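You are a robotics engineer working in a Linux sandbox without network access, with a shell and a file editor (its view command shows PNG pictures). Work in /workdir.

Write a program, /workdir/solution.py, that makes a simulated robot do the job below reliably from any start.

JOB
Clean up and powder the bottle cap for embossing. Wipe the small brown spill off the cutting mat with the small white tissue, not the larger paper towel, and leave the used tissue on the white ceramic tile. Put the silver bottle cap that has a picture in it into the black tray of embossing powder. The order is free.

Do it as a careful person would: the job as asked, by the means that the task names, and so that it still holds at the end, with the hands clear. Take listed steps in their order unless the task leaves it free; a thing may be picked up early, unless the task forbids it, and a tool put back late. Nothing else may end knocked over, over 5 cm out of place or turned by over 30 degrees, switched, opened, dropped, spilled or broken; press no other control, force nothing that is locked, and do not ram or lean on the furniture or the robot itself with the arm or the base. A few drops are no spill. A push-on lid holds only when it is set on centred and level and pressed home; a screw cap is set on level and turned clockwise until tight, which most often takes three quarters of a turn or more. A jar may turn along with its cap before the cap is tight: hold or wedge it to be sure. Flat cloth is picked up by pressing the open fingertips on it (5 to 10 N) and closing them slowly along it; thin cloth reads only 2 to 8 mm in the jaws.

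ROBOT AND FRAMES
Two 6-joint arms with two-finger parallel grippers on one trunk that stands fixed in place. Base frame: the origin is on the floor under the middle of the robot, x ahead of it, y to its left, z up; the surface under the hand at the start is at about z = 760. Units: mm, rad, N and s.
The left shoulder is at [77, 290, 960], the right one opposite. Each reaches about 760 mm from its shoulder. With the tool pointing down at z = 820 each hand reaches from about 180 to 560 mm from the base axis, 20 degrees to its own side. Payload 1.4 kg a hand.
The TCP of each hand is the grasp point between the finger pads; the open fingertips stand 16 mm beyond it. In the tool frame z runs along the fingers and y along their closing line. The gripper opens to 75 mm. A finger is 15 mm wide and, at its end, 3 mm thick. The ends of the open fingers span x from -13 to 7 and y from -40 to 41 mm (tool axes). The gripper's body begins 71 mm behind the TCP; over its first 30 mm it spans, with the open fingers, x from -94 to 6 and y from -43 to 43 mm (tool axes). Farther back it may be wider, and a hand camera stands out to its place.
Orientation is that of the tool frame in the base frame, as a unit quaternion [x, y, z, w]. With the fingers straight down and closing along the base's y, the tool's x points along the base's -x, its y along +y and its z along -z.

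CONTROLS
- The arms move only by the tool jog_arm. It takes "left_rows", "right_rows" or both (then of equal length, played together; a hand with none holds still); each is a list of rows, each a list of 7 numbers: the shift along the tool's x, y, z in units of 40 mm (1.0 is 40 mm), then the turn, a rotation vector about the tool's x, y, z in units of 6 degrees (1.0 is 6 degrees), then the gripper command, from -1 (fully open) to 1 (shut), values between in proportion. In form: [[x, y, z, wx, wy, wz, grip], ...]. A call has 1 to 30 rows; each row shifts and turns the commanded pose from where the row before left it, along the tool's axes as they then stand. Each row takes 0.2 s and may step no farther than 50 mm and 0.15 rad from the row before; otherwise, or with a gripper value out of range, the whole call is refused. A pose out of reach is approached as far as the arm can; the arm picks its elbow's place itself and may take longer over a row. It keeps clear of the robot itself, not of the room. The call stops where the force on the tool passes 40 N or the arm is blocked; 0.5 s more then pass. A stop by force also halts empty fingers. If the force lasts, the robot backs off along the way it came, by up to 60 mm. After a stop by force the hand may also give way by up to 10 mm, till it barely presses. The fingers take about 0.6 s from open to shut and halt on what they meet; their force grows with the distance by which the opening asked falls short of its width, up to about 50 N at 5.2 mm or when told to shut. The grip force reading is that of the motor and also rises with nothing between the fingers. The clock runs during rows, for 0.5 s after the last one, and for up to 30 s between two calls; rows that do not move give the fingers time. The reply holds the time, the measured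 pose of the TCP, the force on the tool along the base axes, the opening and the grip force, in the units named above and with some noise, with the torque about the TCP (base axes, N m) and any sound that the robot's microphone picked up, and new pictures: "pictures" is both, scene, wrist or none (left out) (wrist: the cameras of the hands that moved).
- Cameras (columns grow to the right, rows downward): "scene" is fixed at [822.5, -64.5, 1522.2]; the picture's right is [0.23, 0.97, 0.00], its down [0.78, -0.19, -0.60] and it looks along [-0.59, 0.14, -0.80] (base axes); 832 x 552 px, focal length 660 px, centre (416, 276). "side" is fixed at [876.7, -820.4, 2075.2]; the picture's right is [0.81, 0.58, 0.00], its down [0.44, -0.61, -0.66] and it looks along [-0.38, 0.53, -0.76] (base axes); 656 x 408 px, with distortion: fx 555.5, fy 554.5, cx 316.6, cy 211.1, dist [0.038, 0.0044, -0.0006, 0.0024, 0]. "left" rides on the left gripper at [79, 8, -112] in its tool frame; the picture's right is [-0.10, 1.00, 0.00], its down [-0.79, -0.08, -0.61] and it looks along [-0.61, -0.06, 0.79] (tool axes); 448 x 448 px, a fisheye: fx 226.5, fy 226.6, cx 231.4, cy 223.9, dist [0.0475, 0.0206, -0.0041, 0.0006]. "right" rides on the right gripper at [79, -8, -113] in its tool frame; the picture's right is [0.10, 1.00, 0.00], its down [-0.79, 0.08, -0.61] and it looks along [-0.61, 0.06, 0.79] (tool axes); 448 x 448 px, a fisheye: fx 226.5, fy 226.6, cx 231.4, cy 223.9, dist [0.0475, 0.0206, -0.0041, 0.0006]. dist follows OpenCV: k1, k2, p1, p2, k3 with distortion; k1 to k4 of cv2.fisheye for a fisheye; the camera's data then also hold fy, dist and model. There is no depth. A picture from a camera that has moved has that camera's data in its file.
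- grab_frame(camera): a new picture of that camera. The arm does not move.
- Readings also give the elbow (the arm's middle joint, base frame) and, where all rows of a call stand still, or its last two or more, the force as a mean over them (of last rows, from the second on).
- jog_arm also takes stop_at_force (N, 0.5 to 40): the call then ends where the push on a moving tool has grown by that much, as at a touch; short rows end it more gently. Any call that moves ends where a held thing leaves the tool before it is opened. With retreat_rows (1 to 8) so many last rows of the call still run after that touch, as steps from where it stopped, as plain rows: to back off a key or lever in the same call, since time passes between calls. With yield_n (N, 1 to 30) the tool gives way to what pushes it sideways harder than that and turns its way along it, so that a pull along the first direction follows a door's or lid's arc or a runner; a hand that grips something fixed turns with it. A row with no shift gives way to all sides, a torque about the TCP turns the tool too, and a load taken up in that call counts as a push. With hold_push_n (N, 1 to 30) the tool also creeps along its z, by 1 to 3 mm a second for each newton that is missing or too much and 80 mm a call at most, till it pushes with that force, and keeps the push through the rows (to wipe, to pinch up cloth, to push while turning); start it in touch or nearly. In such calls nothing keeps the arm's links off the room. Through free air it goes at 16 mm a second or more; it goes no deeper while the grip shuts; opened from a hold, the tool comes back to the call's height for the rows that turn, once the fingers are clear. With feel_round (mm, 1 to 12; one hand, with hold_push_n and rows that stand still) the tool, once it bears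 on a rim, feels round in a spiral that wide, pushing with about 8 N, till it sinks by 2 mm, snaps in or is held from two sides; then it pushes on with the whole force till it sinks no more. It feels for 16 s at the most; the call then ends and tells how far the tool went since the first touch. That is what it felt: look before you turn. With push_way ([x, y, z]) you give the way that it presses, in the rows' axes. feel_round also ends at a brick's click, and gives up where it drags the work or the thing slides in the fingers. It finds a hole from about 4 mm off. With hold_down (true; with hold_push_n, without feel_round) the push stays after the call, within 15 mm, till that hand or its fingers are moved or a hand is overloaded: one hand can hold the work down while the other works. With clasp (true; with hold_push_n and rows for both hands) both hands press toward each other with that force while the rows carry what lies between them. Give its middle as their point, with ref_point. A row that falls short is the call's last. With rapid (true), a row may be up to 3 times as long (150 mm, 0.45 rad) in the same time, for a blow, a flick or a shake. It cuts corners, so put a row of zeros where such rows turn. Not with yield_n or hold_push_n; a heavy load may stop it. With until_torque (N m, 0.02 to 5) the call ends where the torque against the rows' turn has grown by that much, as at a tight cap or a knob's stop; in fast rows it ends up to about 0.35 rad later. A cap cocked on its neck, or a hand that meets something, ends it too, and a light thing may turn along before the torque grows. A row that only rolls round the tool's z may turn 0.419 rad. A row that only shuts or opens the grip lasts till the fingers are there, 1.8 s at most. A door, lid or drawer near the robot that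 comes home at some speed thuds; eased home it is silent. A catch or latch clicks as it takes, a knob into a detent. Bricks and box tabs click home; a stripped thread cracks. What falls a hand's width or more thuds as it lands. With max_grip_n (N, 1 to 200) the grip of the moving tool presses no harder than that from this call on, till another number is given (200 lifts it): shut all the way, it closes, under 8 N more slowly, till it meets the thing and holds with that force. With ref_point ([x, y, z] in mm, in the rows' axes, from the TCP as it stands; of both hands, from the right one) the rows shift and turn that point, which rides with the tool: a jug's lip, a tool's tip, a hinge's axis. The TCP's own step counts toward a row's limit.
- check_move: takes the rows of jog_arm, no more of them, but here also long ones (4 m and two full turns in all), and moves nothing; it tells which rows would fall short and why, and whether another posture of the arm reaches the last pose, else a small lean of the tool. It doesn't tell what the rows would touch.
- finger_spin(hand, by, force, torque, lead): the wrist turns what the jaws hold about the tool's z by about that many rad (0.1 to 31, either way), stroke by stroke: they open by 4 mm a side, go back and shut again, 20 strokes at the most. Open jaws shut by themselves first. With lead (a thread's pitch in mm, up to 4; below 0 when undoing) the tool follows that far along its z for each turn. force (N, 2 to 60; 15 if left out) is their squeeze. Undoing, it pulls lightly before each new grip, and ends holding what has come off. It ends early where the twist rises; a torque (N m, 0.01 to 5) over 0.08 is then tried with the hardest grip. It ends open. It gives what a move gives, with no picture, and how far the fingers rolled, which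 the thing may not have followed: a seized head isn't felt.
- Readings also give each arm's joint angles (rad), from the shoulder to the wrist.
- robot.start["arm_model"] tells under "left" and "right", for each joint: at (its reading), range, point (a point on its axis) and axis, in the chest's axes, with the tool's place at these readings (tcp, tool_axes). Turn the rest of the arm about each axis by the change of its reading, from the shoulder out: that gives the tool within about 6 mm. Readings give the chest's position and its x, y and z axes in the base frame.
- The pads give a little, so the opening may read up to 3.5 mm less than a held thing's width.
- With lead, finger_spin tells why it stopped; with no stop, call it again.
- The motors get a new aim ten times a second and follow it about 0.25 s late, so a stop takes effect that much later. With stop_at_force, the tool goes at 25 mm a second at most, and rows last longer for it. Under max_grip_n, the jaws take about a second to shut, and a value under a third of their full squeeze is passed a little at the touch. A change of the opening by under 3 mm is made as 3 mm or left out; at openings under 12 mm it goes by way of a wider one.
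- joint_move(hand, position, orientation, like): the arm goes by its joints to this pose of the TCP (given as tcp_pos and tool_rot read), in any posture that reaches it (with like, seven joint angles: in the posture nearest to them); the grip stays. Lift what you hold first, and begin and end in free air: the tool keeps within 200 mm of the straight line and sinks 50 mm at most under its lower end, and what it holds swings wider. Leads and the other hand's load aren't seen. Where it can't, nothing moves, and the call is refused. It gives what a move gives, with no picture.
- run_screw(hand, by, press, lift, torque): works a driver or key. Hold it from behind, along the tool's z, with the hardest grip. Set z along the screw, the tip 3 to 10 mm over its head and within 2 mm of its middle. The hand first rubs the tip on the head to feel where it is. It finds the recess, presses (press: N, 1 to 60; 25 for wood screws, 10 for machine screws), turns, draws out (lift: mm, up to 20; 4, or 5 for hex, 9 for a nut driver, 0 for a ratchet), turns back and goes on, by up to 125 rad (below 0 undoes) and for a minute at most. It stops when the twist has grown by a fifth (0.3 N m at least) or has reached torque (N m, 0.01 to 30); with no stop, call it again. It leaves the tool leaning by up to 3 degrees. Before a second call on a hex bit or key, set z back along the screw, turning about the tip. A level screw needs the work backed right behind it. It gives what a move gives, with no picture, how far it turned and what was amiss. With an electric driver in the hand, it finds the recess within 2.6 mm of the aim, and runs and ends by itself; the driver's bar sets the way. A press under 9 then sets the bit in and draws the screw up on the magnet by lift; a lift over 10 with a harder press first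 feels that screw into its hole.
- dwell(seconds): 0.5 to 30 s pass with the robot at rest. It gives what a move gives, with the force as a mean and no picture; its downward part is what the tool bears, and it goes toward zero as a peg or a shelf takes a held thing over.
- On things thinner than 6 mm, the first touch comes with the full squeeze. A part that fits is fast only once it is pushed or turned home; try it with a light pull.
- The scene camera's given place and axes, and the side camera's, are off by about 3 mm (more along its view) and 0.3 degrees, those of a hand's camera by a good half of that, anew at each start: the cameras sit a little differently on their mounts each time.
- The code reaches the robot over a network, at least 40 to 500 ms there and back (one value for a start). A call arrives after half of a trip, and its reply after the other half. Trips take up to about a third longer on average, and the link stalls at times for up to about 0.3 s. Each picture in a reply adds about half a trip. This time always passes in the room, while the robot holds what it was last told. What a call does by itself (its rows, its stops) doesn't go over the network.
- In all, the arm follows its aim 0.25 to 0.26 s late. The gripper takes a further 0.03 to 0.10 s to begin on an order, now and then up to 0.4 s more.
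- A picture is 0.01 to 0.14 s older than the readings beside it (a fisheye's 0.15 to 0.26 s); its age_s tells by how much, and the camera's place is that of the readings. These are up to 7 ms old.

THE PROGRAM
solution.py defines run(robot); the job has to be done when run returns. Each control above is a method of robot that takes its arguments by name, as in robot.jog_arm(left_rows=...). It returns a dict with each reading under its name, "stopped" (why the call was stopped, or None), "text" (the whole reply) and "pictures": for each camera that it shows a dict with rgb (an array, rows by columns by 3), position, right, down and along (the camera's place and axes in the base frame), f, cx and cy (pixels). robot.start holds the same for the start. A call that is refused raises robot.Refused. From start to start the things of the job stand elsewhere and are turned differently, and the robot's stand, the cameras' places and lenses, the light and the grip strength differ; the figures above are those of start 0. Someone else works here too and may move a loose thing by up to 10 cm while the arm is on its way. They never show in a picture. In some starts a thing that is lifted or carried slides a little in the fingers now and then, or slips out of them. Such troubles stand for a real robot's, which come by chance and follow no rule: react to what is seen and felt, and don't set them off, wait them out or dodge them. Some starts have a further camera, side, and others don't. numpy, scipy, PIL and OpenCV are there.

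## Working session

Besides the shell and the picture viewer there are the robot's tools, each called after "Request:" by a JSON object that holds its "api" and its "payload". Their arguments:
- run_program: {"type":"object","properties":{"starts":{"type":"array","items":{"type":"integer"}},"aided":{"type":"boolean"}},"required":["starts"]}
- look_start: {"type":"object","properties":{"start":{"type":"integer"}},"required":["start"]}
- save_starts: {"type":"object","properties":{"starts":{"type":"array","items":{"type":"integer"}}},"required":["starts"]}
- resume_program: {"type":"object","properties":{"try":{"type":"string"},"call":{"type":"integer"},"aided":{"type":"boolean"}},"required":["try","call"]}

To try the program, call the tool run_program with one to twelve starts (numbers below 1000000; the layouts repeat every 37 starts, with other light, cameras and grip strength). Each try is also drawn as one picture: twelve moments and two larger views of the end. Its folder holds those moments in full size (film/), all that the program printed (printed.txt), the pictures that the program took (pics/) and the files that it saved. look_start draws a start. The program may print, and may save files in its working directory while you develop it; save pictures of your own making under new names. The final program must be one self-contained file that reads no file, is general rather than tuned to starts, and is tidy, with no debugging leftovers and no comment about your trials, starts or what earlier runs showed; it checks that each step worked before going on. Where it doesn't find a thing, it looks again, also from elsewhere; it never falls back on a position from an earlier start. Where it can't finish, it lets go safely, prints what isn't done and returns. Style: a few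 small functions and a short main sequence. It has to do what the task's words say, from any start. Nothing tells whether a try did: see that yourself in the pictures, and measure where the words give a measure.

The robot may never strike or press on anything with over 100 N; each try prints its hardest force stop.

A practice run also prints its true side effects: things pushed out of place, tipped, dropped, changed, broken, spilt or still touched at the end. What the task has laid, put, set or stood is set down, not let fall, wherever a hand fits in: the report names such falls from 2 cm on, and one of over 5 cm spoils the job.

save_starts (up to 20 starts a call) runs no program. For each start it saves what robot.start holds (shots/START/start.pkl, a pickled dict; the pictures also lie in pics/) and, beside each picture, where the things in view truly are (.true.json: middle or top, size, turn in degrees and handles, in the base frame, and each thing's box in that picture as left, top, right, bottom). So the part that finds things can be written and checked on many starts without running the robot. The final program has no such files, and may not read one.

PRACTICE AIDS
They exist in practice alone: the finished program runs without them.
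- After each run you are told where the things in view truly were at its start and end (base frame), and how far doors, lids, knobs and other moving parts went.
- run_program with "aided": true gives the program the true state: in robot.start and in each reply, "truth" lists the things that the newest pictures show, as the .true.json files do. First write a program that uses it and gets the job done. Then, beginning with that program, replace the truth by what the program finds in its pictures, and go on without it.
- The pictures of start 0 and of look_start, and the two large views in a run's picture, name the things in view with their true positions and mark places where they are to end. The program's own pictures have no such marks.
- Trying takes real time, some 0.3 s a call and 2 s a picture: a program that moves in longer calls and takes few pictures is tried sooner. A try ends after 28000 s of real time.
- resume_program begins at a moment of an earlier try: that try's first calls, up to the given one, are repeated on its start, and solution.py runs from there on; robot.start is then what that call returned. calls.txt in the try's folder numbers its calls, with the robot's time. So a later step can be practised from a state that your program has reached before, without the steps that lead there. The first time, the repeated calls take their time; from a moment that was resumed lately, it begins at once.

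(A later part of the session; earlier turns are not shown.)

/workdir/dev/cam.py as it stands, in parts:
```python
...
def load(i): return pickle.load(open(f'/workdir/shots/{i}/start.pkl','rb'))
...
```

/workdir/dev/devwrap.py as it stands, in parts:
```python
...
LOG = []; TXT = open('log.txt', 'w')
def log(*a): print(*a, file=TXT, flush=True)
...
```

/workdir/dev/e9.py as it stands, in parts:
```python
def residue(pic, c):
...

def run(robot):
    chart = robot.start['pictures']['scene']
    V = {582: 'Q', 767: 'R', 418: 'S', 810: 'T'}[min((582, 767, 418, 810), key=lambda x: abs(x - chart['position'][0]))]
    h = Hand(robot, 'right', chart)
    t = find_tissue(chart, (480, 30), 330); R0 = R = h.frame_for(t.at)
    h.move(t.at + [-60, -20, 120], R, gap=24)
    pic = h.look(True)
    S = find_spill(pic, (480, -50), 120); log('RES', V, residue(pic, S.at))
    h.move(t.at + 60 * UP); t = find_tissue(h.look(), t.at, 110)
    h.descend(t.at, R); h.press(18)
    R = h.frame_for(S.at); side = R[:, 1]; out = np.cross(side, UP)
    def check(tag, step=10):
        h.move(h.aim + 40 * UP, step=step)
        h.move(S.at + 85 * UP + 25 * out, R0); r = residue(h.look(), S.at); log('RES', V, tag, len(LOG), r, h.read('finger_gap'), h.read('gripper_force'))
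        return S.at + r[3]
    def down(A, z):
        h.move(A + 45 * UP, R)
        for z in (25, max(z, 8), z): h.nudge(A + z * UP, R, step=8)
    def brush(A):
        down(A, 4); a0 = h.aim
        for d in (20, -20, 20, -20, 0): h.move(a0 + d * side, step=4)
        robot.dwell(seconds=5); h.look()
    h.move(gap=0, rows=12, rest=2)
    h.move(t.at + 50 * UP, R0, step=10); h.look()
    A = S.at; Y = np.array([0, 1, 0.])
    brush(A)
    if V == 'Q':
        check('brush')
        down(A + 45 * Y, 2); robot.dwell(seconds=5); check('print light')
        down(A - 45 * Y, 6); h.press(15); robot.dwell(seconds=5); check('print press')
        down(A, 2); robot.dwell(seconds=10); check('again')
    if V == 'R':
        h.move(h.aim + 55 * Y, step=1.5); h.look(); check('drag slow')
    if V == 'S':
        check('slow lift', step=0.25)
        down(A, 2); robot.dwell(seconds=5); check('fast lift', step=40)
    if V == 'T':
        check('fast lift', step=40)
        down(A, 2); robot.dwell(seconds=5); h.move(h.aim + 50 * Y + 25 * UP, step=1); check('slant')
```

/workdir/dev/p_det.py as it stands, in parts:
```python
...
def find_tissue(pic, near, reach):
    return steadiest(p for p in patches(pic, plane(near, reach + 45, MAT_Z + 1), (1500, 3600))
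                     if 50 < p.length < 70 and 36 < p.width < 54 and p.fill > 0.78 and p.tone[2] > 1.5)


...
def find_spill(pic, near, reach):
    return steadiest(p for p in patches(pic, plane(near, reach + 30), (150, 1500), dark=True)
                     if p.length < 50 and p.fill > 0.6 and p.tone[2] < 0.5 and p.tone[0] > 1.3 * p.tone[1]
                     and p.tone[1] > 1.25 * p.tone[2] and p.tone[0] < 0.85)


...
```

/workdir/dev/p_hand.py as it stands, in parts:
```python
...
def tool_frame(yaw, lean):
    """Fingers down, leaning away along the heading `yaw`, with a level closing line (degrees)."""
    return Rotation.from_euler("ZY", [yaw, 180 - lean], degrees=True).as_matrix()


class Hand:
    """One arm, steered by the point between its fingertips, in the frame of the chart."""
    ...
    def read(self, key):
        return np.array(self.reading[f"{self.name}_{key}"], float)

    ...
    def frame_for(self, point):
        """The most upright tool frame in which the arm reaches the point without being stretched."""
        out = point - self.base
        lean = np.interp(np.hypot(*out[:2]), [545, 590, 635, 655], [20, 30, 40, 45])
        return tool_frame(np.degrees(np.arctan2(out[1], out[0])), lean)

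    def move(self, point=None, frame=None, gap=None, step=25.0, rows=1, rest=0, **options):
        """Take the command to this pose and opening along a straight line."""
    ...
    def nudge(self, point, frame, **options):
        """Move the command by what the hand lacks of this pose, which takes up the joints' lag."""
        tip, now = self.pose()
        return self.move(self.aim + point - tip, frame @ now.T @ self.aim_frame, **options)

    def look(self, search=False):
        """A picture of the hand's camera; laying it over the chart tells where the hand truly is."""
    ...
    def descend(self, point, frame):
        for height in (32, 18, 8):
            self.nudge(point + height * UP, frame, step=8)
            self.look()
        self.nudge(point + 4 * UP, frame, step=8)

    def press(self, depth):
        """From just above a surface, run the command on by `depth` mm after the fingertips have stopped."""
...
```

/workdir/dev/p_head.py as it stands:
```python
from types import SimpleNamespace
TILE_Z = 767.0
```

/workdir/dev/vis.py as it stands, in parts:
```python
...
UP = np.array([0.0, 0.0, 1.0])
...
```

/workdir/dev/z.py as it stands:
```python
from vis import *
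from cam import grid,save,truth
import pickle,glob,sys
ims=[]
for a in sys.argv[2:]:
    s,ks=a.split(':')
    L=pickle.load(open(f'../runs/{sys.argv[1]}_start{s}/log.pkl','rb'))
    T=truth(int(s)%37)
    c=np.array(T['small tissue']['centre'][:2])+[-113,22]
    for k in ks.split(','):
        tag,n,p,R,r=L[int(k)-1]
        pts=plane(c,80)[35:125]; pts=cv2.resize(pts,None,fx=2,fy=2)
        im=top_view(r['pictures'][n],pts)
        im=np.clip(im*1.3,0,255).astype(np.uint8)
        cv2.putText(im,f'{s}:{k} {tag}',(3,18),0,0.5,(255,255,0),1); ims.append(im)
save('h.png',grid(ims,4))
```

View /workdir/dev/h.png

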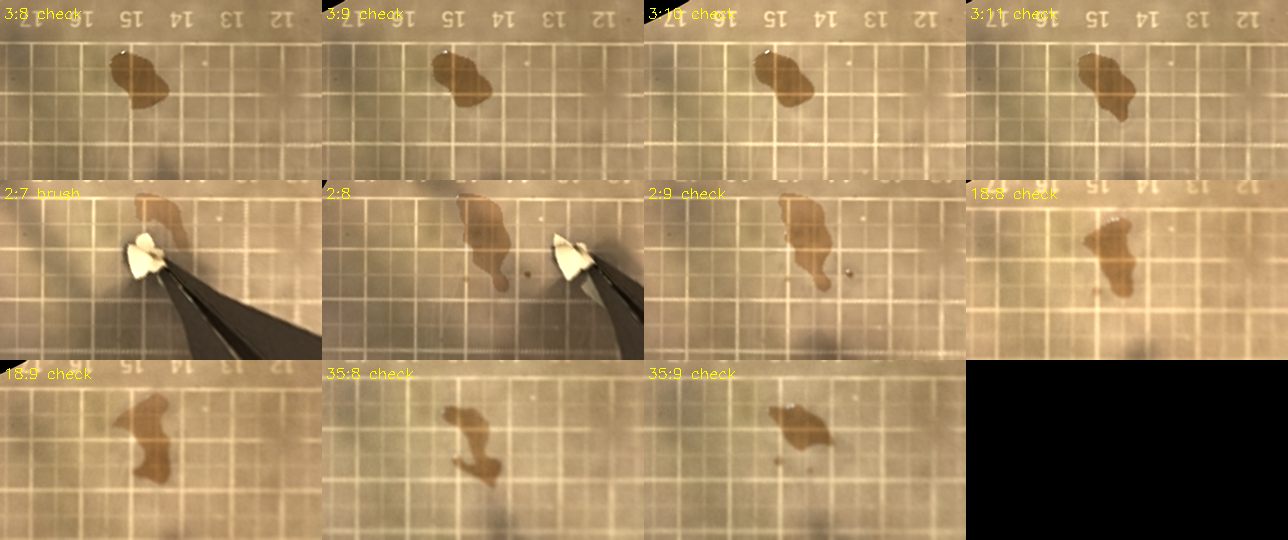

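```bash
cd /workdir/dev; python - <<'E'
s=open('e9.py').read()
i=s.index('def run(robot)')
s=s[:i]+'''def run(robot):
    chart = robot.start['pictures']['scene']
    V = {582: 'U', 767: 'V'}[min((582, 767), key=lambda x: abs(x - chart['position'][0]))]
    h = Hand(robot, 'right', chart); g = Hand(robot, 'left', chart)
    t = find_tissue(chart, (480, 30), 330); R0 = R = h.frame_for(t.at)
    h.move(t.at + [-60, -20, 120], R, gap=24)
    pic = h.look(True)
    S = find_spill(pic, (480, -50), 120); log('RES', V, residue(pic, S.at))
    R = h.frame_for(S.at); side = R[:, 1]; out = np.cross(side, UP)
    def check(tag, step=10):
        h.move(h.aim + 40 * UP, step=step)
        h.move(S.at + 85 * UP + 25 * out, R0); r = residue(h.look(), S.at); log('RES', V, tag, len(LOG), r, h.read('finger_gap'), h.read('gripper_force'))
        return S.at + r[3]
    def down(h, A, z):
        h.move(A + 45 * UP, h.frame_for(A))
        for z in (25, max(z, 8), z): h.nudge(A + z * UP, h.frame_for(A), step=8)
    def brush(h, A, z=4):
        down(h, A, z); a0 = h.aim
        for d in (20, -20, 20, -20, 0): h.move(a0 + d * h.aim_frame[:, 1], step=4)
        robot.dwell(seconds=5); h.look()
    def dip(A):
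        h.move(h.aim + 40 * UP); h.move(*h.home)
        g.move(A + [30, 30, 120], g.frame_for(A), gap=0); g.look(True)
        g.descend(A + [15, 0, 0], g.frame_for(A)); brush(g, A, 0); g.move(g.aim + 100 * UP); g.move(*g.home)
        check('dip')
    A = S.at
    if V == 'U': dip(A)
    h.move(t.at + 60 * UP, R0); t = find_tissue(h.look(), t.at, 110)
    h.descend(t.at, R0); h.press(18)
    h.move(gap=0, rows=12, rest=2)
    h.move(t.at + 50 * UP, R0, step=10); h.look()
    brush(h, A); A = check('brush')
    if V == 'V': dip(A)
    else: brush(h, A); A = check('brush')
'''
open('e10.py','w').write(s)
E
cat vis.py p_head.py p_det.py p_hand.py e10.py devwrap.py > ../solution.py
```

```text
(no output)
```

Request:
{"api": "run_program", "payload": {"starts": [3,2]}}

```text
start 3: the program crashed; ended at 57 s after 31 calls; force stops 0; side effects: none; picture: runs/012_start3/film.png
truly, at the start (base frame, mm): small tissue middle [565.0, -39.0, 763.0], its own corners [[529.0, -29.0, 762.0], [546.0, -71.0, 762.0], [601.0, -49.0, 762.0], [585.0, -7.0, 762.0]], 100% lying open; ceramic tile top [300.0, -100.0, 767.0], turned -93.0 degrees; picture bottle cap middle [569.0, 52.0, 764.0], turned 103.0 degrees; powder tray middle [494.0, 290.0, 783.0], turned 6.0 degrees; ceramic tile middle [300.0, -100.0, 763.0], turned -90.0 degrees; circle punch middle [583.0, -193.0, 787.0], turned 78.0 degrees; punch lever middle [588.0, -222.0, 797.0], turned to -0.0 degrees (shut 0.0, open 14.0); teaspoon middle [502.0, 470.0, 768.0], turned 0.0 degrees
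truly, at the end (base frame, mm): small tissue middle [565.0, -39.0, 763.0], its own corners [[529.0, -29.0, 762.0], [546.0, -71.0, 762.0], [601.0, -49.0, 762.0], [585.0, -7.0, 762.0]], 100% lying open; ceramic tile top [300.0, -100.0, 767.0], turned -93.0 degrees; picture bottle cap middle [569.0, 52.0, 764.0], turned 103.0 degrees; powder tray middle [494.0, 290.0, 783.0], turned 6.0 degrees; ceramic tile middle [300.0, -100.0, 763.0], turned -90.0 degrees; ink pad lid middle [662.0, 2.0, 775.0], turned 59.0 degrees; embossing ink pad middle [662.0, 2.0, 768.0], turned 59.0 degrees; circle punch middle [583.0, -193.0, 787.0], turned 78.0 degrees; punch lever middle [588.0, -222.0, 797.0], turned to -0.0 degrees (shut 0.0, open 14.0); cutting mat middle [701.0, 0.0, 761.0], turned -90.0 degrees; blank bottle cap middle [637.0, -222.0, 776.0], turned -90.0 degrees; lighter safety switch middle [728.0, -73.0, 772.0], slid to 0.0 (shut 0.0, open 5.0); wooden block middle [670.0, -236.0, 768.0], turned -12.0 degrees; utility lighter middle [802.0, -78.0, 772.0], turned -90.0 degrees; lighter trigger middle [773.0, -84.0, 773.0], slid to -0.0 (shut 0.0, open 8.0); paper towel middle [779.0, -30.0, 762.0], its own corners [[796.0, 50.0, 762.0], [704.0, -64.0, 762.0], [762.0, -110.0, 762.0], [853.0, 4.0, 762.0]], 100% lying open
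truly, parts that move: punch lever turns from 0 (shut) to 14 (open) degrees: -0 at the start, -0 to -0 on the way, -0 at the end; lighter safety switch slides from 0 (shut) to 5 (open) mm: 0 at the start, 0 to 0 on the way, 0 at the end; lighter trigger slides from 0 (shut) to 8 (open) mm: -0 at the start, -0 to -0 on the way, -0 at the end
Traceback (most recent call last):
  File "solution.py", line 352, in run
    try: _run(robot)
         ~~~~^^^^^^^
  File "solution.py", line 317, in run
    h.descend(t.at, R0); h.press(18)
              ^^^^
AttributeError: 'NoneType' object has no attribute 'at'

start 2: the program ran to its end; ended at 129 s after 57 calls; force stops 0; side effects: wipe is still touched; picture: runs/012_start2/film.png
truly, at the start (base frame, mm): small tissue middle [565.0, -39.0, 763.0], its own corners [[529.0, -29.0, 762.0], [546.0, -71.0, 762.0], [601.0, -49.0, 762.0], [585.0, -7.0, 762.0]], 100% lying open; ceramic tile top [300.0, -100.0, 767.0], turned -93.0 degrees; picture bottle cap middle [526.0, 105.0, 764.0], turned -98.0 degrees; powder tray middle [482.0, 269.0, 783.0], turned -158.0 degrees; ceramic tile middle [300.0, -100.0, 763.0], turned -90.0 degrees; circle punch middle [583.0, -193.0, 787.0], turned 78.0 degrees; punch lever middle [588.0, -222.0, 797.0], turned to -0.0 degrees (shut 0.0, open 14.0); teaspoon middle [502.0, 470.0, 768.0], turned 0.0 degrees
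truly, at the end (base frame, mm): small tissue middle [472.0, 1.0, 811.0], its own corners [[461.0, 0.0, 805.0], [468.0, -14.0, 805.0], [481.0, 4.0, 811.0], [481.0, 16.0, 807.0]], 23% lying open; ceramic tile top [300.0, -100.0, 767.0], turned -93.0 degrees; picture bottle cap middle [526.0, 105.0, 764.0], turned -98.0 degrees; powder tray middle [482.0, 269.0, 783.0], turned -158.0 degrees; ink pad lid middle [662.0, 2.0, 775.0], turned 59.0 degrees; embossing ink pad middle [662.0, 2.0, 768.0], turned 59.0 degrees; ceramic tile middle [300.0, -100.0, 763.0], turned -90.0 degrees; circle punch middle [583.0, -193.0, 787.0], turned 78.0 degrees; cutting mat middle [701.0, 0.0, 761.0], turned -90.0 degrees; punch lever middle [588.0, -222.0, 797.0], turned to -0.0 degrees (shut 0.0, open 14.0); lighter safety switch middle [728.0, -73.0, 772.0], slid to 0.0 (shut 0.0, open 5.0); blank bottle cap middle [637.0, -222.0, 776.0], turned -90.0 degrees; utility lighter middle [802.0, -78.0, 772.0], turned -90.0 degrees; wooden block middle [670.0, -236.0, 768.0], turned -12.0 degrees; paper towel middle [779.0, -30.0, 762.0], its own corners [[796.0, 50.0, 762.0], [704.0, -64.0, 762.0], [762.0, -110.0, 762.0], [853.0, 4.0, 762.0]], 100% lying open; lighter trigger middle [773.0, -84.0, 773.0], slid to -0.0 (shut 0.0, open 8.0)
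truly, parts that move: punch lever turns from 0 (shut) to 14 (open) degrees: -0 at the start, -0 to -0 on the way, -0 at the end; lighter safety switch slides from 0 (shut) to 5 (open) mm: 0 at the start, 0 to 0 on the way, 0 at the end; lighter trigger slides from 0 (shut) to 8 (open) mm: -0 at the start, -0 to -0 on the way, -0 at the end
```

```bash
cd /workdir/dev; grep -h RES ../runs/012_start*/log.txt; grep '^#' ../runs/012_start3/log.txt | cut -c1-140;  grep '^#' ../runs/012_start2/log.txt | tail -8| cut -c1-140; python z.py 012 3:1,7,8 2:8,14
```

```text
RES V (799, 696, 1.25, array([-0.6, -0.2,  0. ]))
RES V brush 8 (801, 202, 0.35, array([-5.1,  2.3,  0. ])) 1.4 55.8
RES V dip 14 (739, 180, 0.32, array([-7.9,  0.7,  0. ])) 1.4 56.5
RES U (785, 717, 1.31, array([-0.8, -0.1,  0. ]))
RES U dip 7 (768, 416, 0.81, array([-8.6,  6.1,  0. ])) 23.9 0.0
#1  r                     look at [510.1 -73.4 884. ] [24.2 25.4  1.5] match 0.92 err [  2.9 -10.   -2.8] [ 1.3  1.2 -2.1]
#2  l dip                 look at [498.    5.1 881.5] [-36.8  18.2   0.8] match 0.86 err [ 7.7 -1.  -2.6] [2.1 1.4 2.2]
#3  l dip/descend         look at [469.3 -25.9 793.1] [-39.8  19.5   0.1] match 0.81 err [ 8.5  0.3 -2.3] [2.1 1.3 2.1]
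#4  l dip/descend         look at [473.9 -30.2 788. ] [-39.7  20.9  -0.1] match 0.83 err [ 7.8 -0.4 -2. ] [2.  1.3 2. ]
#5  l dip/descend         look at [472.3 -28.  772.2] [-39.6  20.2  -0.2] match 0.82 err [ 7.  -1.7 -0.5] [1.9 1.2 1.8]
#6  l dip/brush           look at [461.2 -24.5 763.5] [-38.5  21.    1.5] match 0.81 err [ 8.1 -0.2 -1.9] [1.9 0.5 1.9]
#7  r dip/check           look at [280.  -61.3 990.4] [3.1 3.6 1.3] match 0.31 err [  2.9 -10.   -2.8] [ 1.3  1.2 -2.1]
#8  r                     look at [280.3 -62.  990.4] [3.1 3.6 1.3] match 0.52 err [  2.9 -10.   -2.8] [ 1.3  1.2 -2.1]
#7  r brush               look at [446.4 -19.4 764.2] [36.1 19.9  0.1] match 0.85 err [-6.8 -0.3 -0.6] [ 0.9 -0.5 -2.5]
#8  r check               look at [459.2  -7.9 836.2] [28.  23.6  0.3] match 0.88 err [-7.1 -0.  -0.8] [ 1.3 -0.5 -2.4]
#9  l dip                 look at [459.8  14.8 891.2] [-38.5  21.6   2.6] match 0.91 err [-8.  -2.9  5.5] [ 0.8 -2.6  0.7]
#10 l dip/descend         look at [456.8 -19.  798.2] [-40.6  20.2   0.2] match 0.89 err [-6.5 -2.3  4.6] [ 0.8 -2.4  0.6]
#11 l dip/descend         look at [453.6 -18.8 779.2] [-39.7  20.3  -0.3] match 0.89 err [-7.  -2.9  4.4] [ 0.7 -2.4  0.6]
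#12 l dip/descend         look at [452.9 -17.4 768.9] [-39.9  19.7  -0.1] match 0.87 err [-7.7 -3.7  4.6] [ 0.8 -2.4  0.5]
#13 l dip/brush           look at [438.5 -21.2 766.2] [-39.8  20.5  -0.1] match 0.85 err [-8.  -4.1  4.7] [ 0.7 -2.2  0.5]
#14 r dip/check           look at [463.7  -0.1 810.7] [27.7 25.6 -0.3] match 0.85 err [-8.5  1.8 -0.1] [ 1.3 -0.6 -2.2]
```

View /workdir/dev/h.png

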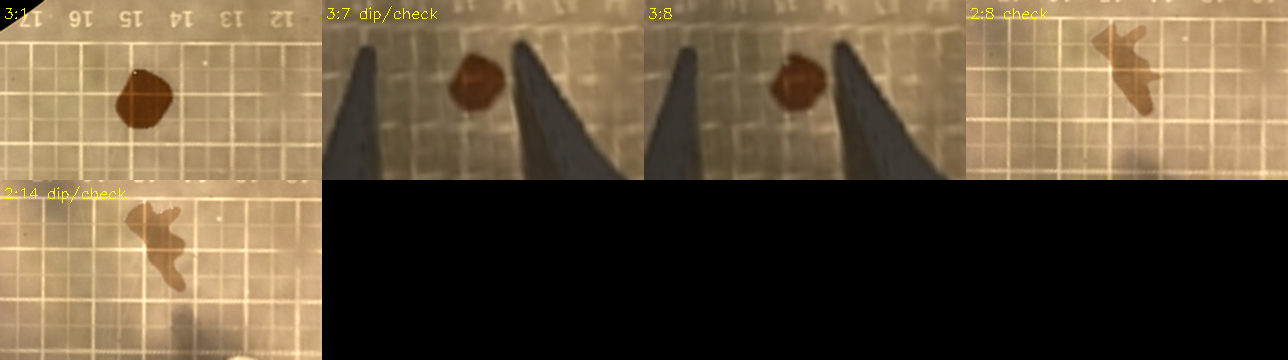

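```bash
cd /workdir/dev; grep -v '^#' ../runs/012_start3/log.txt | sed -n '2,5p;16,28p' | cut -c1-330; echo; grep -v '^#' ../runs/012_start2/log.txt | tail -7 | cut -c1-330
```

```text
RES U (785, 717, 1.31, array([-0.8, -0.1,  0. ]))
    r dip                 t=9 at [513.7 -71.9 923.5] [24.2 26.1  1.4] lag [-0.4  3.1  3.3] F [-7.5 -4.  -2.6] gap 23.9 0.0 
    r dip                 t=12 at [259.5 -69.9 971.6] [ 0.3  0.9 -0.2] lag [-1.  -6.  -8.3] F [4.8 3.7 1.6] gap 23.9 0.0 
    l dip                 t=15 at [490.7   5.5 884. ] [-38.9  20.5   0. ] lag [3.4 0.9 2. ] F [-11.5   7.4  -4. ] gap 0.0 45.8 
    l dip/brush           t=39 at [464.6 -19.3 764.9] [-39.6  20.3  -1.2] lag [ -2.1 -12.1   8.8] F [-4.2  2.   1.5] gap 0.0 45.3 
    l dip/brush           t=42 at [458.1 -28.4 765.1] [-38.4  20.3   2.9] lag [16.7  9.8  9.1] F [ 6.3 -0.5  2.8] gap 0.0 45.1 
    l dip/brush           t=44 at [459.9 -26.  764.9] [-38.6  20.5   1.1] lag [ 5.8 -3.3  8.8] F [ 0.3 -1.   2.7] gap 0.0 45.6 
    l dip                 t=52 at [456.  -19.5 824.6] [-38.9  19.3   0.7] lag [  0.8   1.7 -30.1] F [-0.2 -0.5 -1.9] gap 0.0 44.8 
    l dip                 t=53 at [455.  -17.8 825.2] [-38.8  19.    0.7] lag [ 166.4 -176.  -154.3] F [ 2.5 -4.1 -1.6] gap 0.0 45.2 
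    r dip/check           t=54 at [ 256.9  -71.6 1006.1] [0.3 1.  0.2] lag [ -3.6  -7.7 -13.9] F [-3.7 -3.8 -2.6] gap 23.9 0.0 
    r dip/check           t=55 at [280.  -61.3 990.4] [3.1 3.6 1.3] lag [-197.8  -50.2  143.4] F [-1.6 -1.6  0.1] gap 23.9 0.0 
RES U dip 7 (768, 416, 0.81, array([-8.6,  6.1,  0. ])) 23.9 0.0
    r                     t=57 at [280.3 -62.  990.4] [3.1 3.6 1.3] lag [-291.   -17.1  167.4] F [-1.3  0.1  1.7] gap 23.9 0.0 
Traceback (most recent call last):
  File "solution.py", line 352, in run
    try: _run(robot)
         ~~~~^^^^^^^

    l dip/brush           t=110 at [436.2 -23.4 765.9] [-39.1  20.5   1.9] lag [ 5.9  6.8 11.5] F [0.3 2.5 3.9] gap 0.0 37.8 
    l dip/brush           t=112 at [438.9 -20.7 766.1] [-39.8  20.5   0.2] lag [-4.2 -5.8 11.7] F [-1.3  0.   1.6] gap 0.0 38.1 
    l dip                 t=120 at [437.7 -14.8 846.2] [-39.8  18.6  -0.2] lag [-5.   0.5 -8.3] F [-1.2  0.5 -2.8] gap 0.0 38.3 
    l dip                 t=123 at [283.2 177.9 983.1] [-0.4  0.1 -0.3] lag [6.5 1.5 3.5] F [ 5.6 -3.5  2.5] gap 0.0 37.8 
    r dip/check           t=125 at [ 261.2  -90.1 1005.7] [ 1.3  1.3 -0.1] lag [  6.9  -5.2 -46.1] F [-1.5 -2.1 -4. ] gap 1.4 56.1 
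    r dip/check           t=128 at [465.   -2.1 810. ] [27.4 25.4 -0.3] lag [ -0.1   1.8 -37. ] F [-5.  -3.8  0.4] gap 1.4 56.5 
RES V dip 14 (739, 180, 0.32, array([-7.9,  0.7,  0. ])) 1.4 56.5
```

```bash
cd /workdir/dev; tail -9 ../runs/012_start3/calls.txt | cut -c1-420; python - <<'E'
from cam import *
import numpy as np
np.set_printoptions(precision=0,suppress=True)
for i in range(0,37,3):
    s=load(i); print(i, np.array(s['left_tcp_pos']), np.array(s['right_tcp_pos']), np.round(s['left_joint angles'],2).tolist())
E
```

```text
23 49.6 s dwell
24 49.8 s grab_frame
25 51.6 s jog_arm
26 52.6 s jog_arm
27 54.1 s jog_arm
28 55.2 s jog_arm
29 55.5 s grab_frame
30 56.7 s jog_arm
31 56.9 s grab_frame
0 [307. 126. 996.] [ 301. -141.  995.] [0.53, 0.26, 0.0, 1.47, 1.41, 1.56, 0.53]
3 [294. 158. 996.] [266. -64. 996.] [0.47, 0.15, 0.0, 1.6, 1.39, 1.57, 0.47]
6 [308. 124. 996.] [ 249. -111. 1027.] [0.54, 0.27, 0.0, 1.46, 1.42, 1.57, 0.54]
9 [267.  52. 995.] [ 328. -218.  995.] [0.78, 0.33, 0.0, 1.38, 1.44, 1.58, 0.78]
12 [ 293.  157. 1026.] [ 293. -158.  995.] [0.48, 0.17, 0.0, 1.46, 1.52, 1.57, 0.47]
15 [303. 140. 997.] [ 304. -132.  995.] [0.51, 0.2, 0.0, 1.53, 1.39, 1.56, 0.5]
18 [296. 153. 996.] [ 309. -125.  996.] [0.48, 0.17, 0.0, 1.58, 1.39, 1.57, 0.48]
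21 [304. 139. 995.] [ 314. -115.  996.] [0.51, 0.22, 0.0, 1.52, 1.4, 1.57, 0.51]
24 [296. 154. 995.] [ 305. -136.  996.] [0.48, 0.16, 0.0, 1.59, 1.39, 1.57, 0.48]
27 [257.  89. 996.] [ 292. -161.  996.] [0.72, 0.18, 0.0, 1.56, 1.39, 1.56, 0.71]
30 [267.  59. 996.] [ 318. -233.  996.] [0.77, 0.29, 0.0, 1.43, 1.42, 1.58, 0.76]
33 [313. 119. 996.] [ 250. -108. 1031.] [0.55, 0.29, 0.0, 1.43, 1.42, 1.58, 0.55]
36 [257.  87. 995.] [ 287. -169.  995.] [0.72, 0.19, 0.0, 1.56, 1.4, 1.56, 0.72]
```

View /workdir/runs/012_start3/film.png

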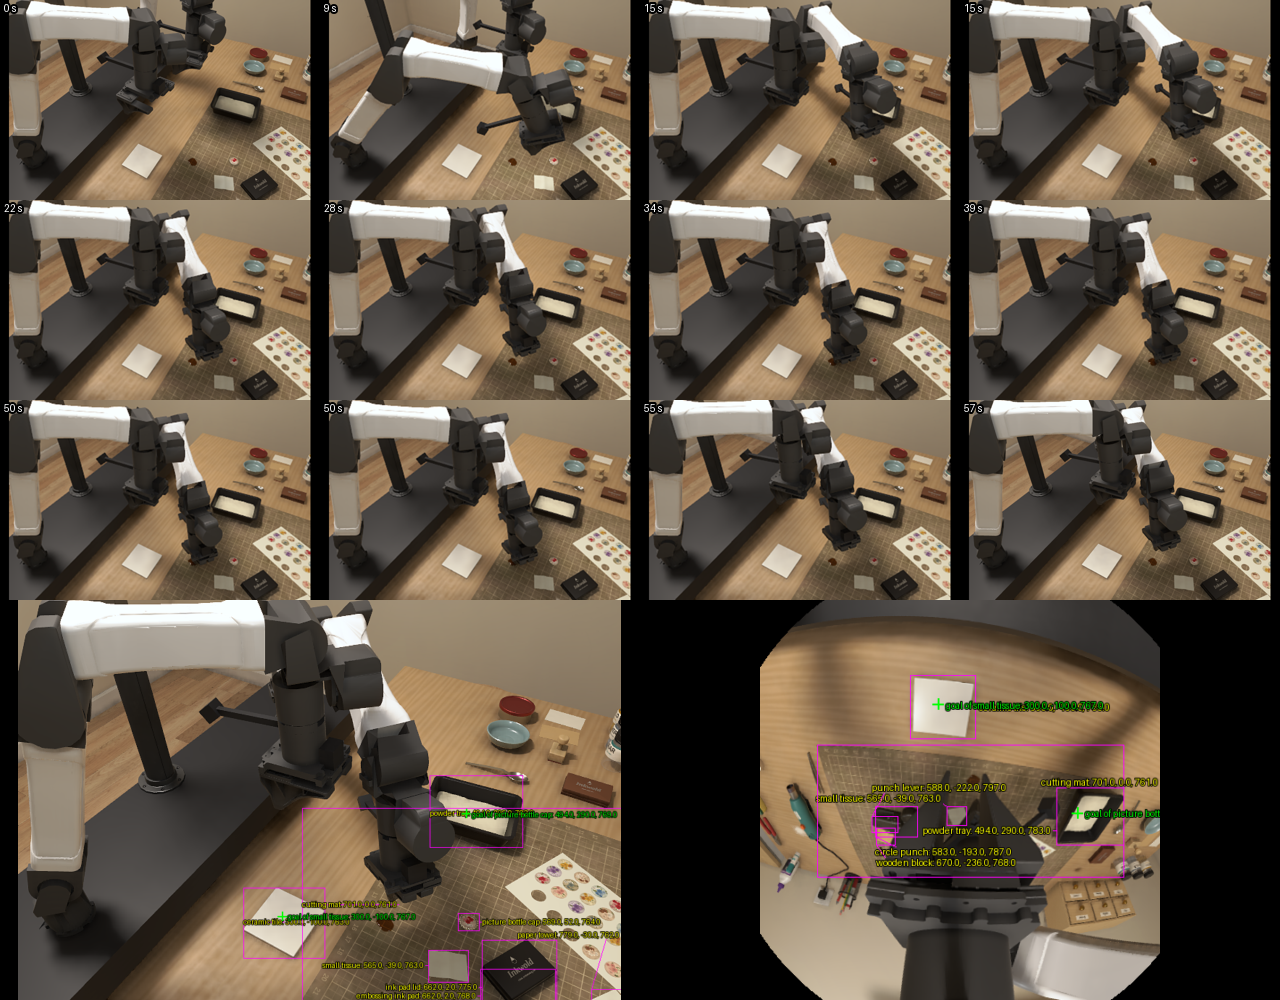

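```bash
cd /workdir/dev; python - <<'E'
s=open('e10.py').read()
s=s.replace("h.move(h.aim + 40 * UP); h.move(*h.home)","h.move([330, -330, 960], tool_frame(0, 10))")
s=s.replace("g.move(*g.home)","g.move([330, 330, 960], tool_frame(0, 10))")
s=s.replace("        check('dip')","        h.move(S.at + 125 * UP + 25 * out, R0); h.move(h.aim - 40 * UP); check('dip')")
s=s.replace("V = {582: 'U', 767: 'V'}[min((582, 767), key=lambda x: abs(x - chart['position'][0]))]","V = 'U'")
s+="    h.move([300, -300, 1150], tool_frame(0, 0)); log(h.reading['text']); log({k: v for k, v in h.reading.items() if k not in ('text', 'pictures')})\n"
open('e10.py','w').write(s)
E
cat vis.py p_head.py p_det.py p_hand.py e10.py devwrap.py > ../solution.py
```

```text
(no output)
```

Request:
{"api": "run_program", "payload": {"starts": [3]}}

```text
start 3: the program ran to its end; ended at 143 s after 73 calls; force stops 0; side effects: wipe is still touched; picture: runs/013_start3/film.png
truly, at the start (base frame, mm): small tissue middle [565.0, -39.0, 763.0], its own corners [[529.0, -29.0, 762.0], [546.0, -71.0, 762.0], [601.0, -49.0, 762.0], [585.0, -7.0, 762.0]], 100% lying open; ceramic tile top [300.0, -100.0, 767.0], turned -93.0 degrees; picture bottle cap middle [569.0, 52.0, 764.0], turned 103.0 degrees; powder tray middle [494.0, 290.0, 783.0], turned 6.0 degrees; ceramic tile middle [300.0, -100.0, 763.0], turned -90.0 degrees; circle punch middle [583.0, -193.0, 787.0], turned 78.0 degrees; punch lever middle [588.0, -222.0, 797.0], turned to -0.0 degrees (shut 0.0, open 14.0); teaspoon middle [502.0, 470.0, 768.0], turned 0.0 degrees
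truly, at the end (base frame, mm): small tissue middle [355.0, -197.0, 1042.0], its own corners [[349.0, -198.0, 1039.0], [346.0, -205.0, 1043.0], [370.0, -193.0, 1036.0], [364.0, -187.0, 1037.0]], 14% lying open; ceramic tile top [300.0, -100.0, 767.0], turned -93.0 degrees; picture bottle cap middle [569.0, 52.0, 764.0], turned 103.0 degrees; powder tray middle [494.0, 290.0, 783.0], turned 6.0 degrees; teaspoon middle [502.0, 470.0, 768.0], turned 0.0 degrees; ceramic tile middle [300.0, -100.0, 763.0], turned -90.0 degrees; punch lever middle [588.0, -222.0, 797.0], turned to -0.0 degrees (shut 0.0, open 14.0); sorting dish middle [490.0, 600.0, 777.0], turned -90.0 degrees; circle punch middle [583.0, -193.0, 787.0], turned 78.0 degrees; tweezers middle [478.0, -408.0, 764.0], turned 0.0 degrees; tweezers leaf middle [480.0, -414.0, 764.0], turned to -0.0 degrees (shut 0.0, open 5.0); blank bottle cap middle [637.0, -222.0, 776.0], turned -90.0 degrees; rubber stamp middle [610.0, 600.0, 789.0], turned -90.0 degrees; wooden block middle [670.0, -236.0, 768.0], turned -12.0 degrees; ink pad lid middle [690.0, 500.0, 773.0], turned 0.0 degrees; dye ink pad middle [690.0, 500.0, 766.0], turned 0.0 degrees
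truly, parts that move: punch lever turns from 0 (shut) to 14 (open) degrees: -0 at the start, -0 to -0 on the way, -0 at the end; lighter safety switch slides from 0 (shut) to 5 (open) mm: 0 at the start, 0 to 0 on the way, 0 at the end; lighter trigger slides from 0 (shut) to 8 (open) mm: -0 at the start, -0 to -0 on the way, -0 at the end; tweezers leaf turns from 0 (shut) to 5 (open) degrees: -0 at the start, -0 to -0 on the way, -0 at the end; heat tool switch slides from 0 (shut) to 12 (open) mm: 0 at the start, 0 to 0 on the way, 0 at the end
```

```bash
cd /workdir/dev; grep -h RES ../runs/013_start*/log.txt; tail -22 ../runs/013_start3/log.txt | cut -c1-900; python z.py 013 3:1,7,14,16
```

```text
RES U (782, 711, 1.3, array([-0.7, -0.1,  0. ]))
RES U dip 7 (776, 662, 1.26, array([-0.8, -0.3,  0. ])) 23.9 0.0
RES U brush 14 (658, 158, 0.31, array([1. , 0.8, 0. ])) 1.4 58.7
RES U brush 16 (712, 170, 0.31, array([-0.8,  0.7,  0. ])) 1.4 59.3
time: 142.6
left_tcp_pos: [338.0, 339.8, 966.8]
left_tool_rot: [0.011, 0.996, -0.014, 0.091]
left_wrist_force: [1.2, 0.0, 0.8]
left_moment: [0.01, 0.02, 0.04]
left_finger_gap: 0.0
left_gripper_force: 45.6
left_joint angles: [-0.15, 0.037, 0.0, 1.824, 1.107, 1.513, -0.168]
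left_elbow: [90.0, 304.2, 1224.1]
right_tcp_pos: [356.4, -194.2, 1061.2]
right_tool_rot: [-0.098, 0.992, 0.006, 0.082]
right_wrist_force: [-0.2, 0.4, -2.2]
right_moment: [-0.03, -0.04, -0.01]
right_finger_gap: 1.3
right_gripper_force: 58.7
right_joint angles: [0.339, 0.241, 0.0, 1.21, 1.529, 1.599, 0.14]
right_elbow: [138.1, -272.0, 1216.0]
right hand out of reach, approached as far as the arm can: row 13 (row 13: joint 4 at its end (1 is at the shoulder); short by 8.0 mm and 0.017 rad)
right joints allow a turn about the tool's z of: [1.92, -2.269]
chest position: [0.0, -0.1, 959.9]
chest axes: [[1.0, 0.0, 0.0], [0.0, 1.0, 0.0], [0.0, 0.0, 1.0]]
{'stopped': None, 'time': 142.6, 'left_tcp_pos': [338.0, 339.8, 966.8], 'left_tool_rot': [0.011, 0.996, -0.014, 0.091], 'left_wrist_force': [1.2, 0.0, 0.8], 'left_moment': [0.01, 0.02, 0.04], 'left_finger_gap': 0.0, 'left_gripper_force': 45.6, 'left_joint angles': [-0.15, 0.037, 0.0, 1.824, 1.107, 1.513, -0.168], 'left_elbow': [90.0, 304.2, 1224.1], 'right_tcp_pos': [356.4, -194.2, 1061.2], 'right_tool_rot': [-0.098, 0.992, 0.006, 0.082], 'right_wrist_force': [-0.2, 0.4, -2.2], 'right_moment': [-0.03, -0.04, -0.01], 'right_finger_gap': 1.3, 'right_gripper_force': 58.7, 'right_joint angles': [0.339, 0.241, 0.0, 1.21, 1.529, 1.599, 0.14], 'right_elbow': [138.1, -272.0, 1216.0], 'right hand out of reach, approached as far as the arm can': 'row 13 (row 13: joint 4 at its end (1 is at the shoulder); short by 8.0 mm and 0.017 rad)', "right joints allow a turn about the tool's z of": [1.92, -2.
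```

View /workdir/dev/h.png

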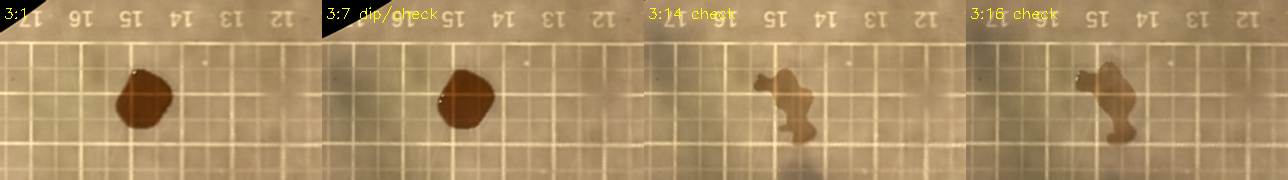

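```bash
cd /workdir/dev; python - <<'E'
s=open('e9.py').read()
s=s.replace("V = {582: 'Q', 767: 'R', 418: 'S', 810: 'T'}[min((582, 767, 418, 810)","V = {582: 'W', 767: 'X'}[min((582, 767)")
i=s.index("    brush(A)\n    if V == 'Q'")
s=s[:i]+'''    down(A, 3); h.move(gap=34, rows=5); h.move(h.aim + 35 * UP, step=8); robot.dwell(seconds=20); h.look()
    if V == 'W':
        h.move(gap=24); h.descend(A, R); h.press(10); h.move(h.aim - 75 * Y, step=5); h.look()
    else:
        h.move(gap=0); down(A + 45 * Y, 3); h.press(2); h.move(h.aim - 105 * Y, step=5); h.look(); h.move(h.aim + 15 * Y)
    check('aside')
    if V == 'W':
        B = A - 62 * Y
        h.descend(B, R); h.press(14); h.move(gap=0, rows=12, rest=2); check('pinched')
'''
open('e11.py','w').write(s)
E
cat vis.py p_head.py p_det.py p_hand.py e11.py devwrap.py > ../solution.py
```

```text
(no output)
```

Request:
{"api": "run_program", "payload": {"starts": [3,2]}}

```text
start 3: the program ran to its end; ended at 104 s after 51 calls; force stops 0; side effects: wipe was laid on the spill, not wiped over it; picture: runs/014_start3/film.png
truly, at the start (base frame, mm): small tissue middle [565.0, -39.0, 763.0], its own corners [[529.0, -29.0, 762.0], [546.0, -71.0, 762.0], [601.0, -49.0, 762.0], [585.0, -7.0, 762.0]], 100% lying open; ceramic tile top [300.0, -100.0, 767.0], turned -93.0 degrees; picture bottle cap middle [569.0, 52.0, 764.0], turned 103.0 degrees; powder tray middle [494.0, 290.0, 783.0], turned 6.0 degrees; ceramic tile middle [300.0, -100.0, 763.0], turned -90.0 degrees; circle punch middle [583.0, -193.0, 787.0], turned 78.0 degrees; punch lever middle [588.0, -222.0, 797.0], turned to -0.0 degrees (shut 0.0, open 14.0); teaspoon middle [502.0, 470.0, 768.0], turned 0.0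 degrees
truly, at the end (base frame, mm): small tissue middle [462.0, -68.0, 763.0], its own corners [[438.0, -50.0, 762.0], [444.0, -72.0, 762.0], [490.0, -79.0, 762.0], [480.0, -46.0, 762.0]], 62% lying open; ceramic tile top [300.0, -100.0, 767.0], turned -93.0 degrees; picture bottle cap middle [569.0, 52.0, 764.0], turned 103.0 degrees; powder tray middle [494.0, 290.0, 783.0], turned 6.0 degrees; ink pad lid middle [662.0, 2.0, 775.0], turned 59.0 degrees; ceramic tile middle [300.0, -100.0, 763.0], turned -90.0 degrees; circle punch middle [583.0, -193.0, 787.0], turned 78.0 degrees; embossing ink pad middle [662.0, 2.0, 768.0], turned 59.0 degrees; punch lever middle [588.0, -222.0, 797.0], turned to -0.0 degrees (shut 0.0, open 14.0); cutting mat middle [701.0, 0.0, 761.0], turned -90.0 degrees; blank bottle cap middle [637.0, -222.0, 776.0], turned -90.0 degrees; lighter safety switch middle [728.0, -73.0, 772.0], slid to 0.0 (shut 0.0, open 5.0); wooden block middle [670.0, -236.0, 768.0], turned -12.0 degrees; utility lighter middle [802.0, -78.0, 772.0], turned -90.0 degrees; lighter trigger middle [773.0, -84.0, 773.0], slid to -0.0 (shut 0.0, open 8.0); paper towel middle [779.0, -30.0, 762.0], its own corners [[796.0, 50.0, 762.0], [704.0, -64.0, 762.0], [762.0, -110.0, 762.0], [853.0, 4.0, 762.0]], 100% lying open
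truly, parts that move: punch lever turns from 0 (shut) to 14 (open) degrees: -0 at the start, -0 to -0 on the way, -0 at the end; lighter safety switch slides from 0 (shut) to 5 (open) mm: 0 at the start, 0 to 0 on the way, 0 at the end; lighter trigger slides from 0 (shut) to 8 (open) mm: -0 at the start, -0 to -0 on the way, -0 at the end; tweezers leaf turns from 0 (shut) to 5 (open) degrees: -0 at the start, -0 to -0 on the way, -0 at the end

start 2: the program ran to its end; ended at 93 s after 36 calls; force stops 0; side effects: wipe is still touched; wipe was laid on the spill, not wiped over it; picture: runs/014_start2/film.png
truly, at the start (base frame, mm): small tissue middle [565.0, -39.0, 763.0], its own corners [[529.0, -29.0, 762.0], [546.0, -71.0, 762.0], [601.0, -49.0, 762.0], [585.0, -7.0, 762.0]], 100% lying open; ceramic tile top [300.0, -100.0, 767.0], turned -93.0 degrees; picture bottle cap middle [526.0, 105.0, 764.0], turned -98.0 degrees; powder tray middle [482.0, 269.0, 783.0], turned -158.0 degrees; ceramic tile middle [300.0, -100.0, 763.0], turned -90.0 degrees; circle punch middle [583.0, -193.0, 787.0], turned 78.0 degrees; punch lever middle [588.0, -222.0, 797.0], turned to -0.0 degrees (shut 0.0, open 14.0); teaspoon middle [502.0, 470.0, 768.0], turned 0.0 degrees
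truly, at the end (base frame, mm): small tissue middle [468.0, -8.0, 839.0], its own corners [[464.0, 11.0, 825.0], [455.0, 1.0, 839.0], [487.0, -19.0, 825.0], [470.0, -9.0, 829.0]], 22% lying open; ceramic tile top [300.0, -100.0, 767.0], turned -93.0 degrees; picture bottle cap middle [526.0, 105.0, 764.0], turned -98.0 degrees; powder tray middle [482.0, 269.0, 783.0], turned -158.0 degrees; ink pad lid middle [662.0, 2.0, 775.0], turned 59.0 degrees; ceramic tile middle [300.0, -100.0, 763.0], turned -90.0 degrees; embossing ink pad middle [662.0, 2.0, 768.0], turned 59.0 degrees; circle punch middle [583.0, -193.0, 787.0], turned 78.0 degrees; punch lever middle [588.0, -222.0, 797.0], turned to -0.0 degrees (shut 0.0, open 14.0); cutting mat middle [701.0, 0.0, 761.0], turned -90.0 degrees; lighter safety switch middle [728.0, -73.0, 772.0], slid to 0.0 (shut 0.0, open 5.0); blank bottle cap middle [637.0, -222.0, 776.0], turned -90.0 degrees; utility lighter middle [802.0, -78.0, 772.0], turned -90.0 degrees; wooden block middle [670.0, -236.0, 768.0], turned -12.0 degrees; lighter trigger middle [773.0, -84.0, 773.0], slid to -0.0 (shut 0.0, open 8.0); paper towel middle [779.0, -30.0, 762.0], its own corners [[796.0, 50.0, 762.0], [704.0, -64.0, 762.0], [762.0, -110.0, 762.0], [853.0, 4.0, 762.0]], 100% lying open
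truly, parts that move: punch lever turns from 0 (shut) to 14 (open) degrees: -0 at the start, -0 to -0 on the way, -0 at the end; lighter safety switch slides from 0 (shut) to 5 (open) mm: 0 at the start, 0 to 0 on the way, 0 at the end; lighter trigger slides from 0 (shut) to 8 (open) mm: -0 at the start, -0 to -0 on the way, -0 at the end
```

```bash
cd /workdir/dev; grep -h RES ../runs/014_start*/log.txt; sed -i 's/plane(c,80)\[35:125\]/plane(c+[0,-25],80)[30:130]/' z.py; python z.py 014 3:7,11,12,16 2:7,8,9
```

```text
RES X (798, 697, 1.25, array([-0.7, -0.2,  0. ]))
RES X aside 9 (617, 177, 0.4, array([-5.5,  2.1,  0. ])) 0.0 39.9
RES W (782, 711, 1.3, array([-0.7, -0.1,  0. ]))
RES W aside 12 (571, 175, 0.42, array([-4.2, 14.3,  0. ])) 23.8 0.1
RES W pinched 16 (512, 171, 0.47, array([-7. , 14.8,  0. ])) 0.0 45.6
```

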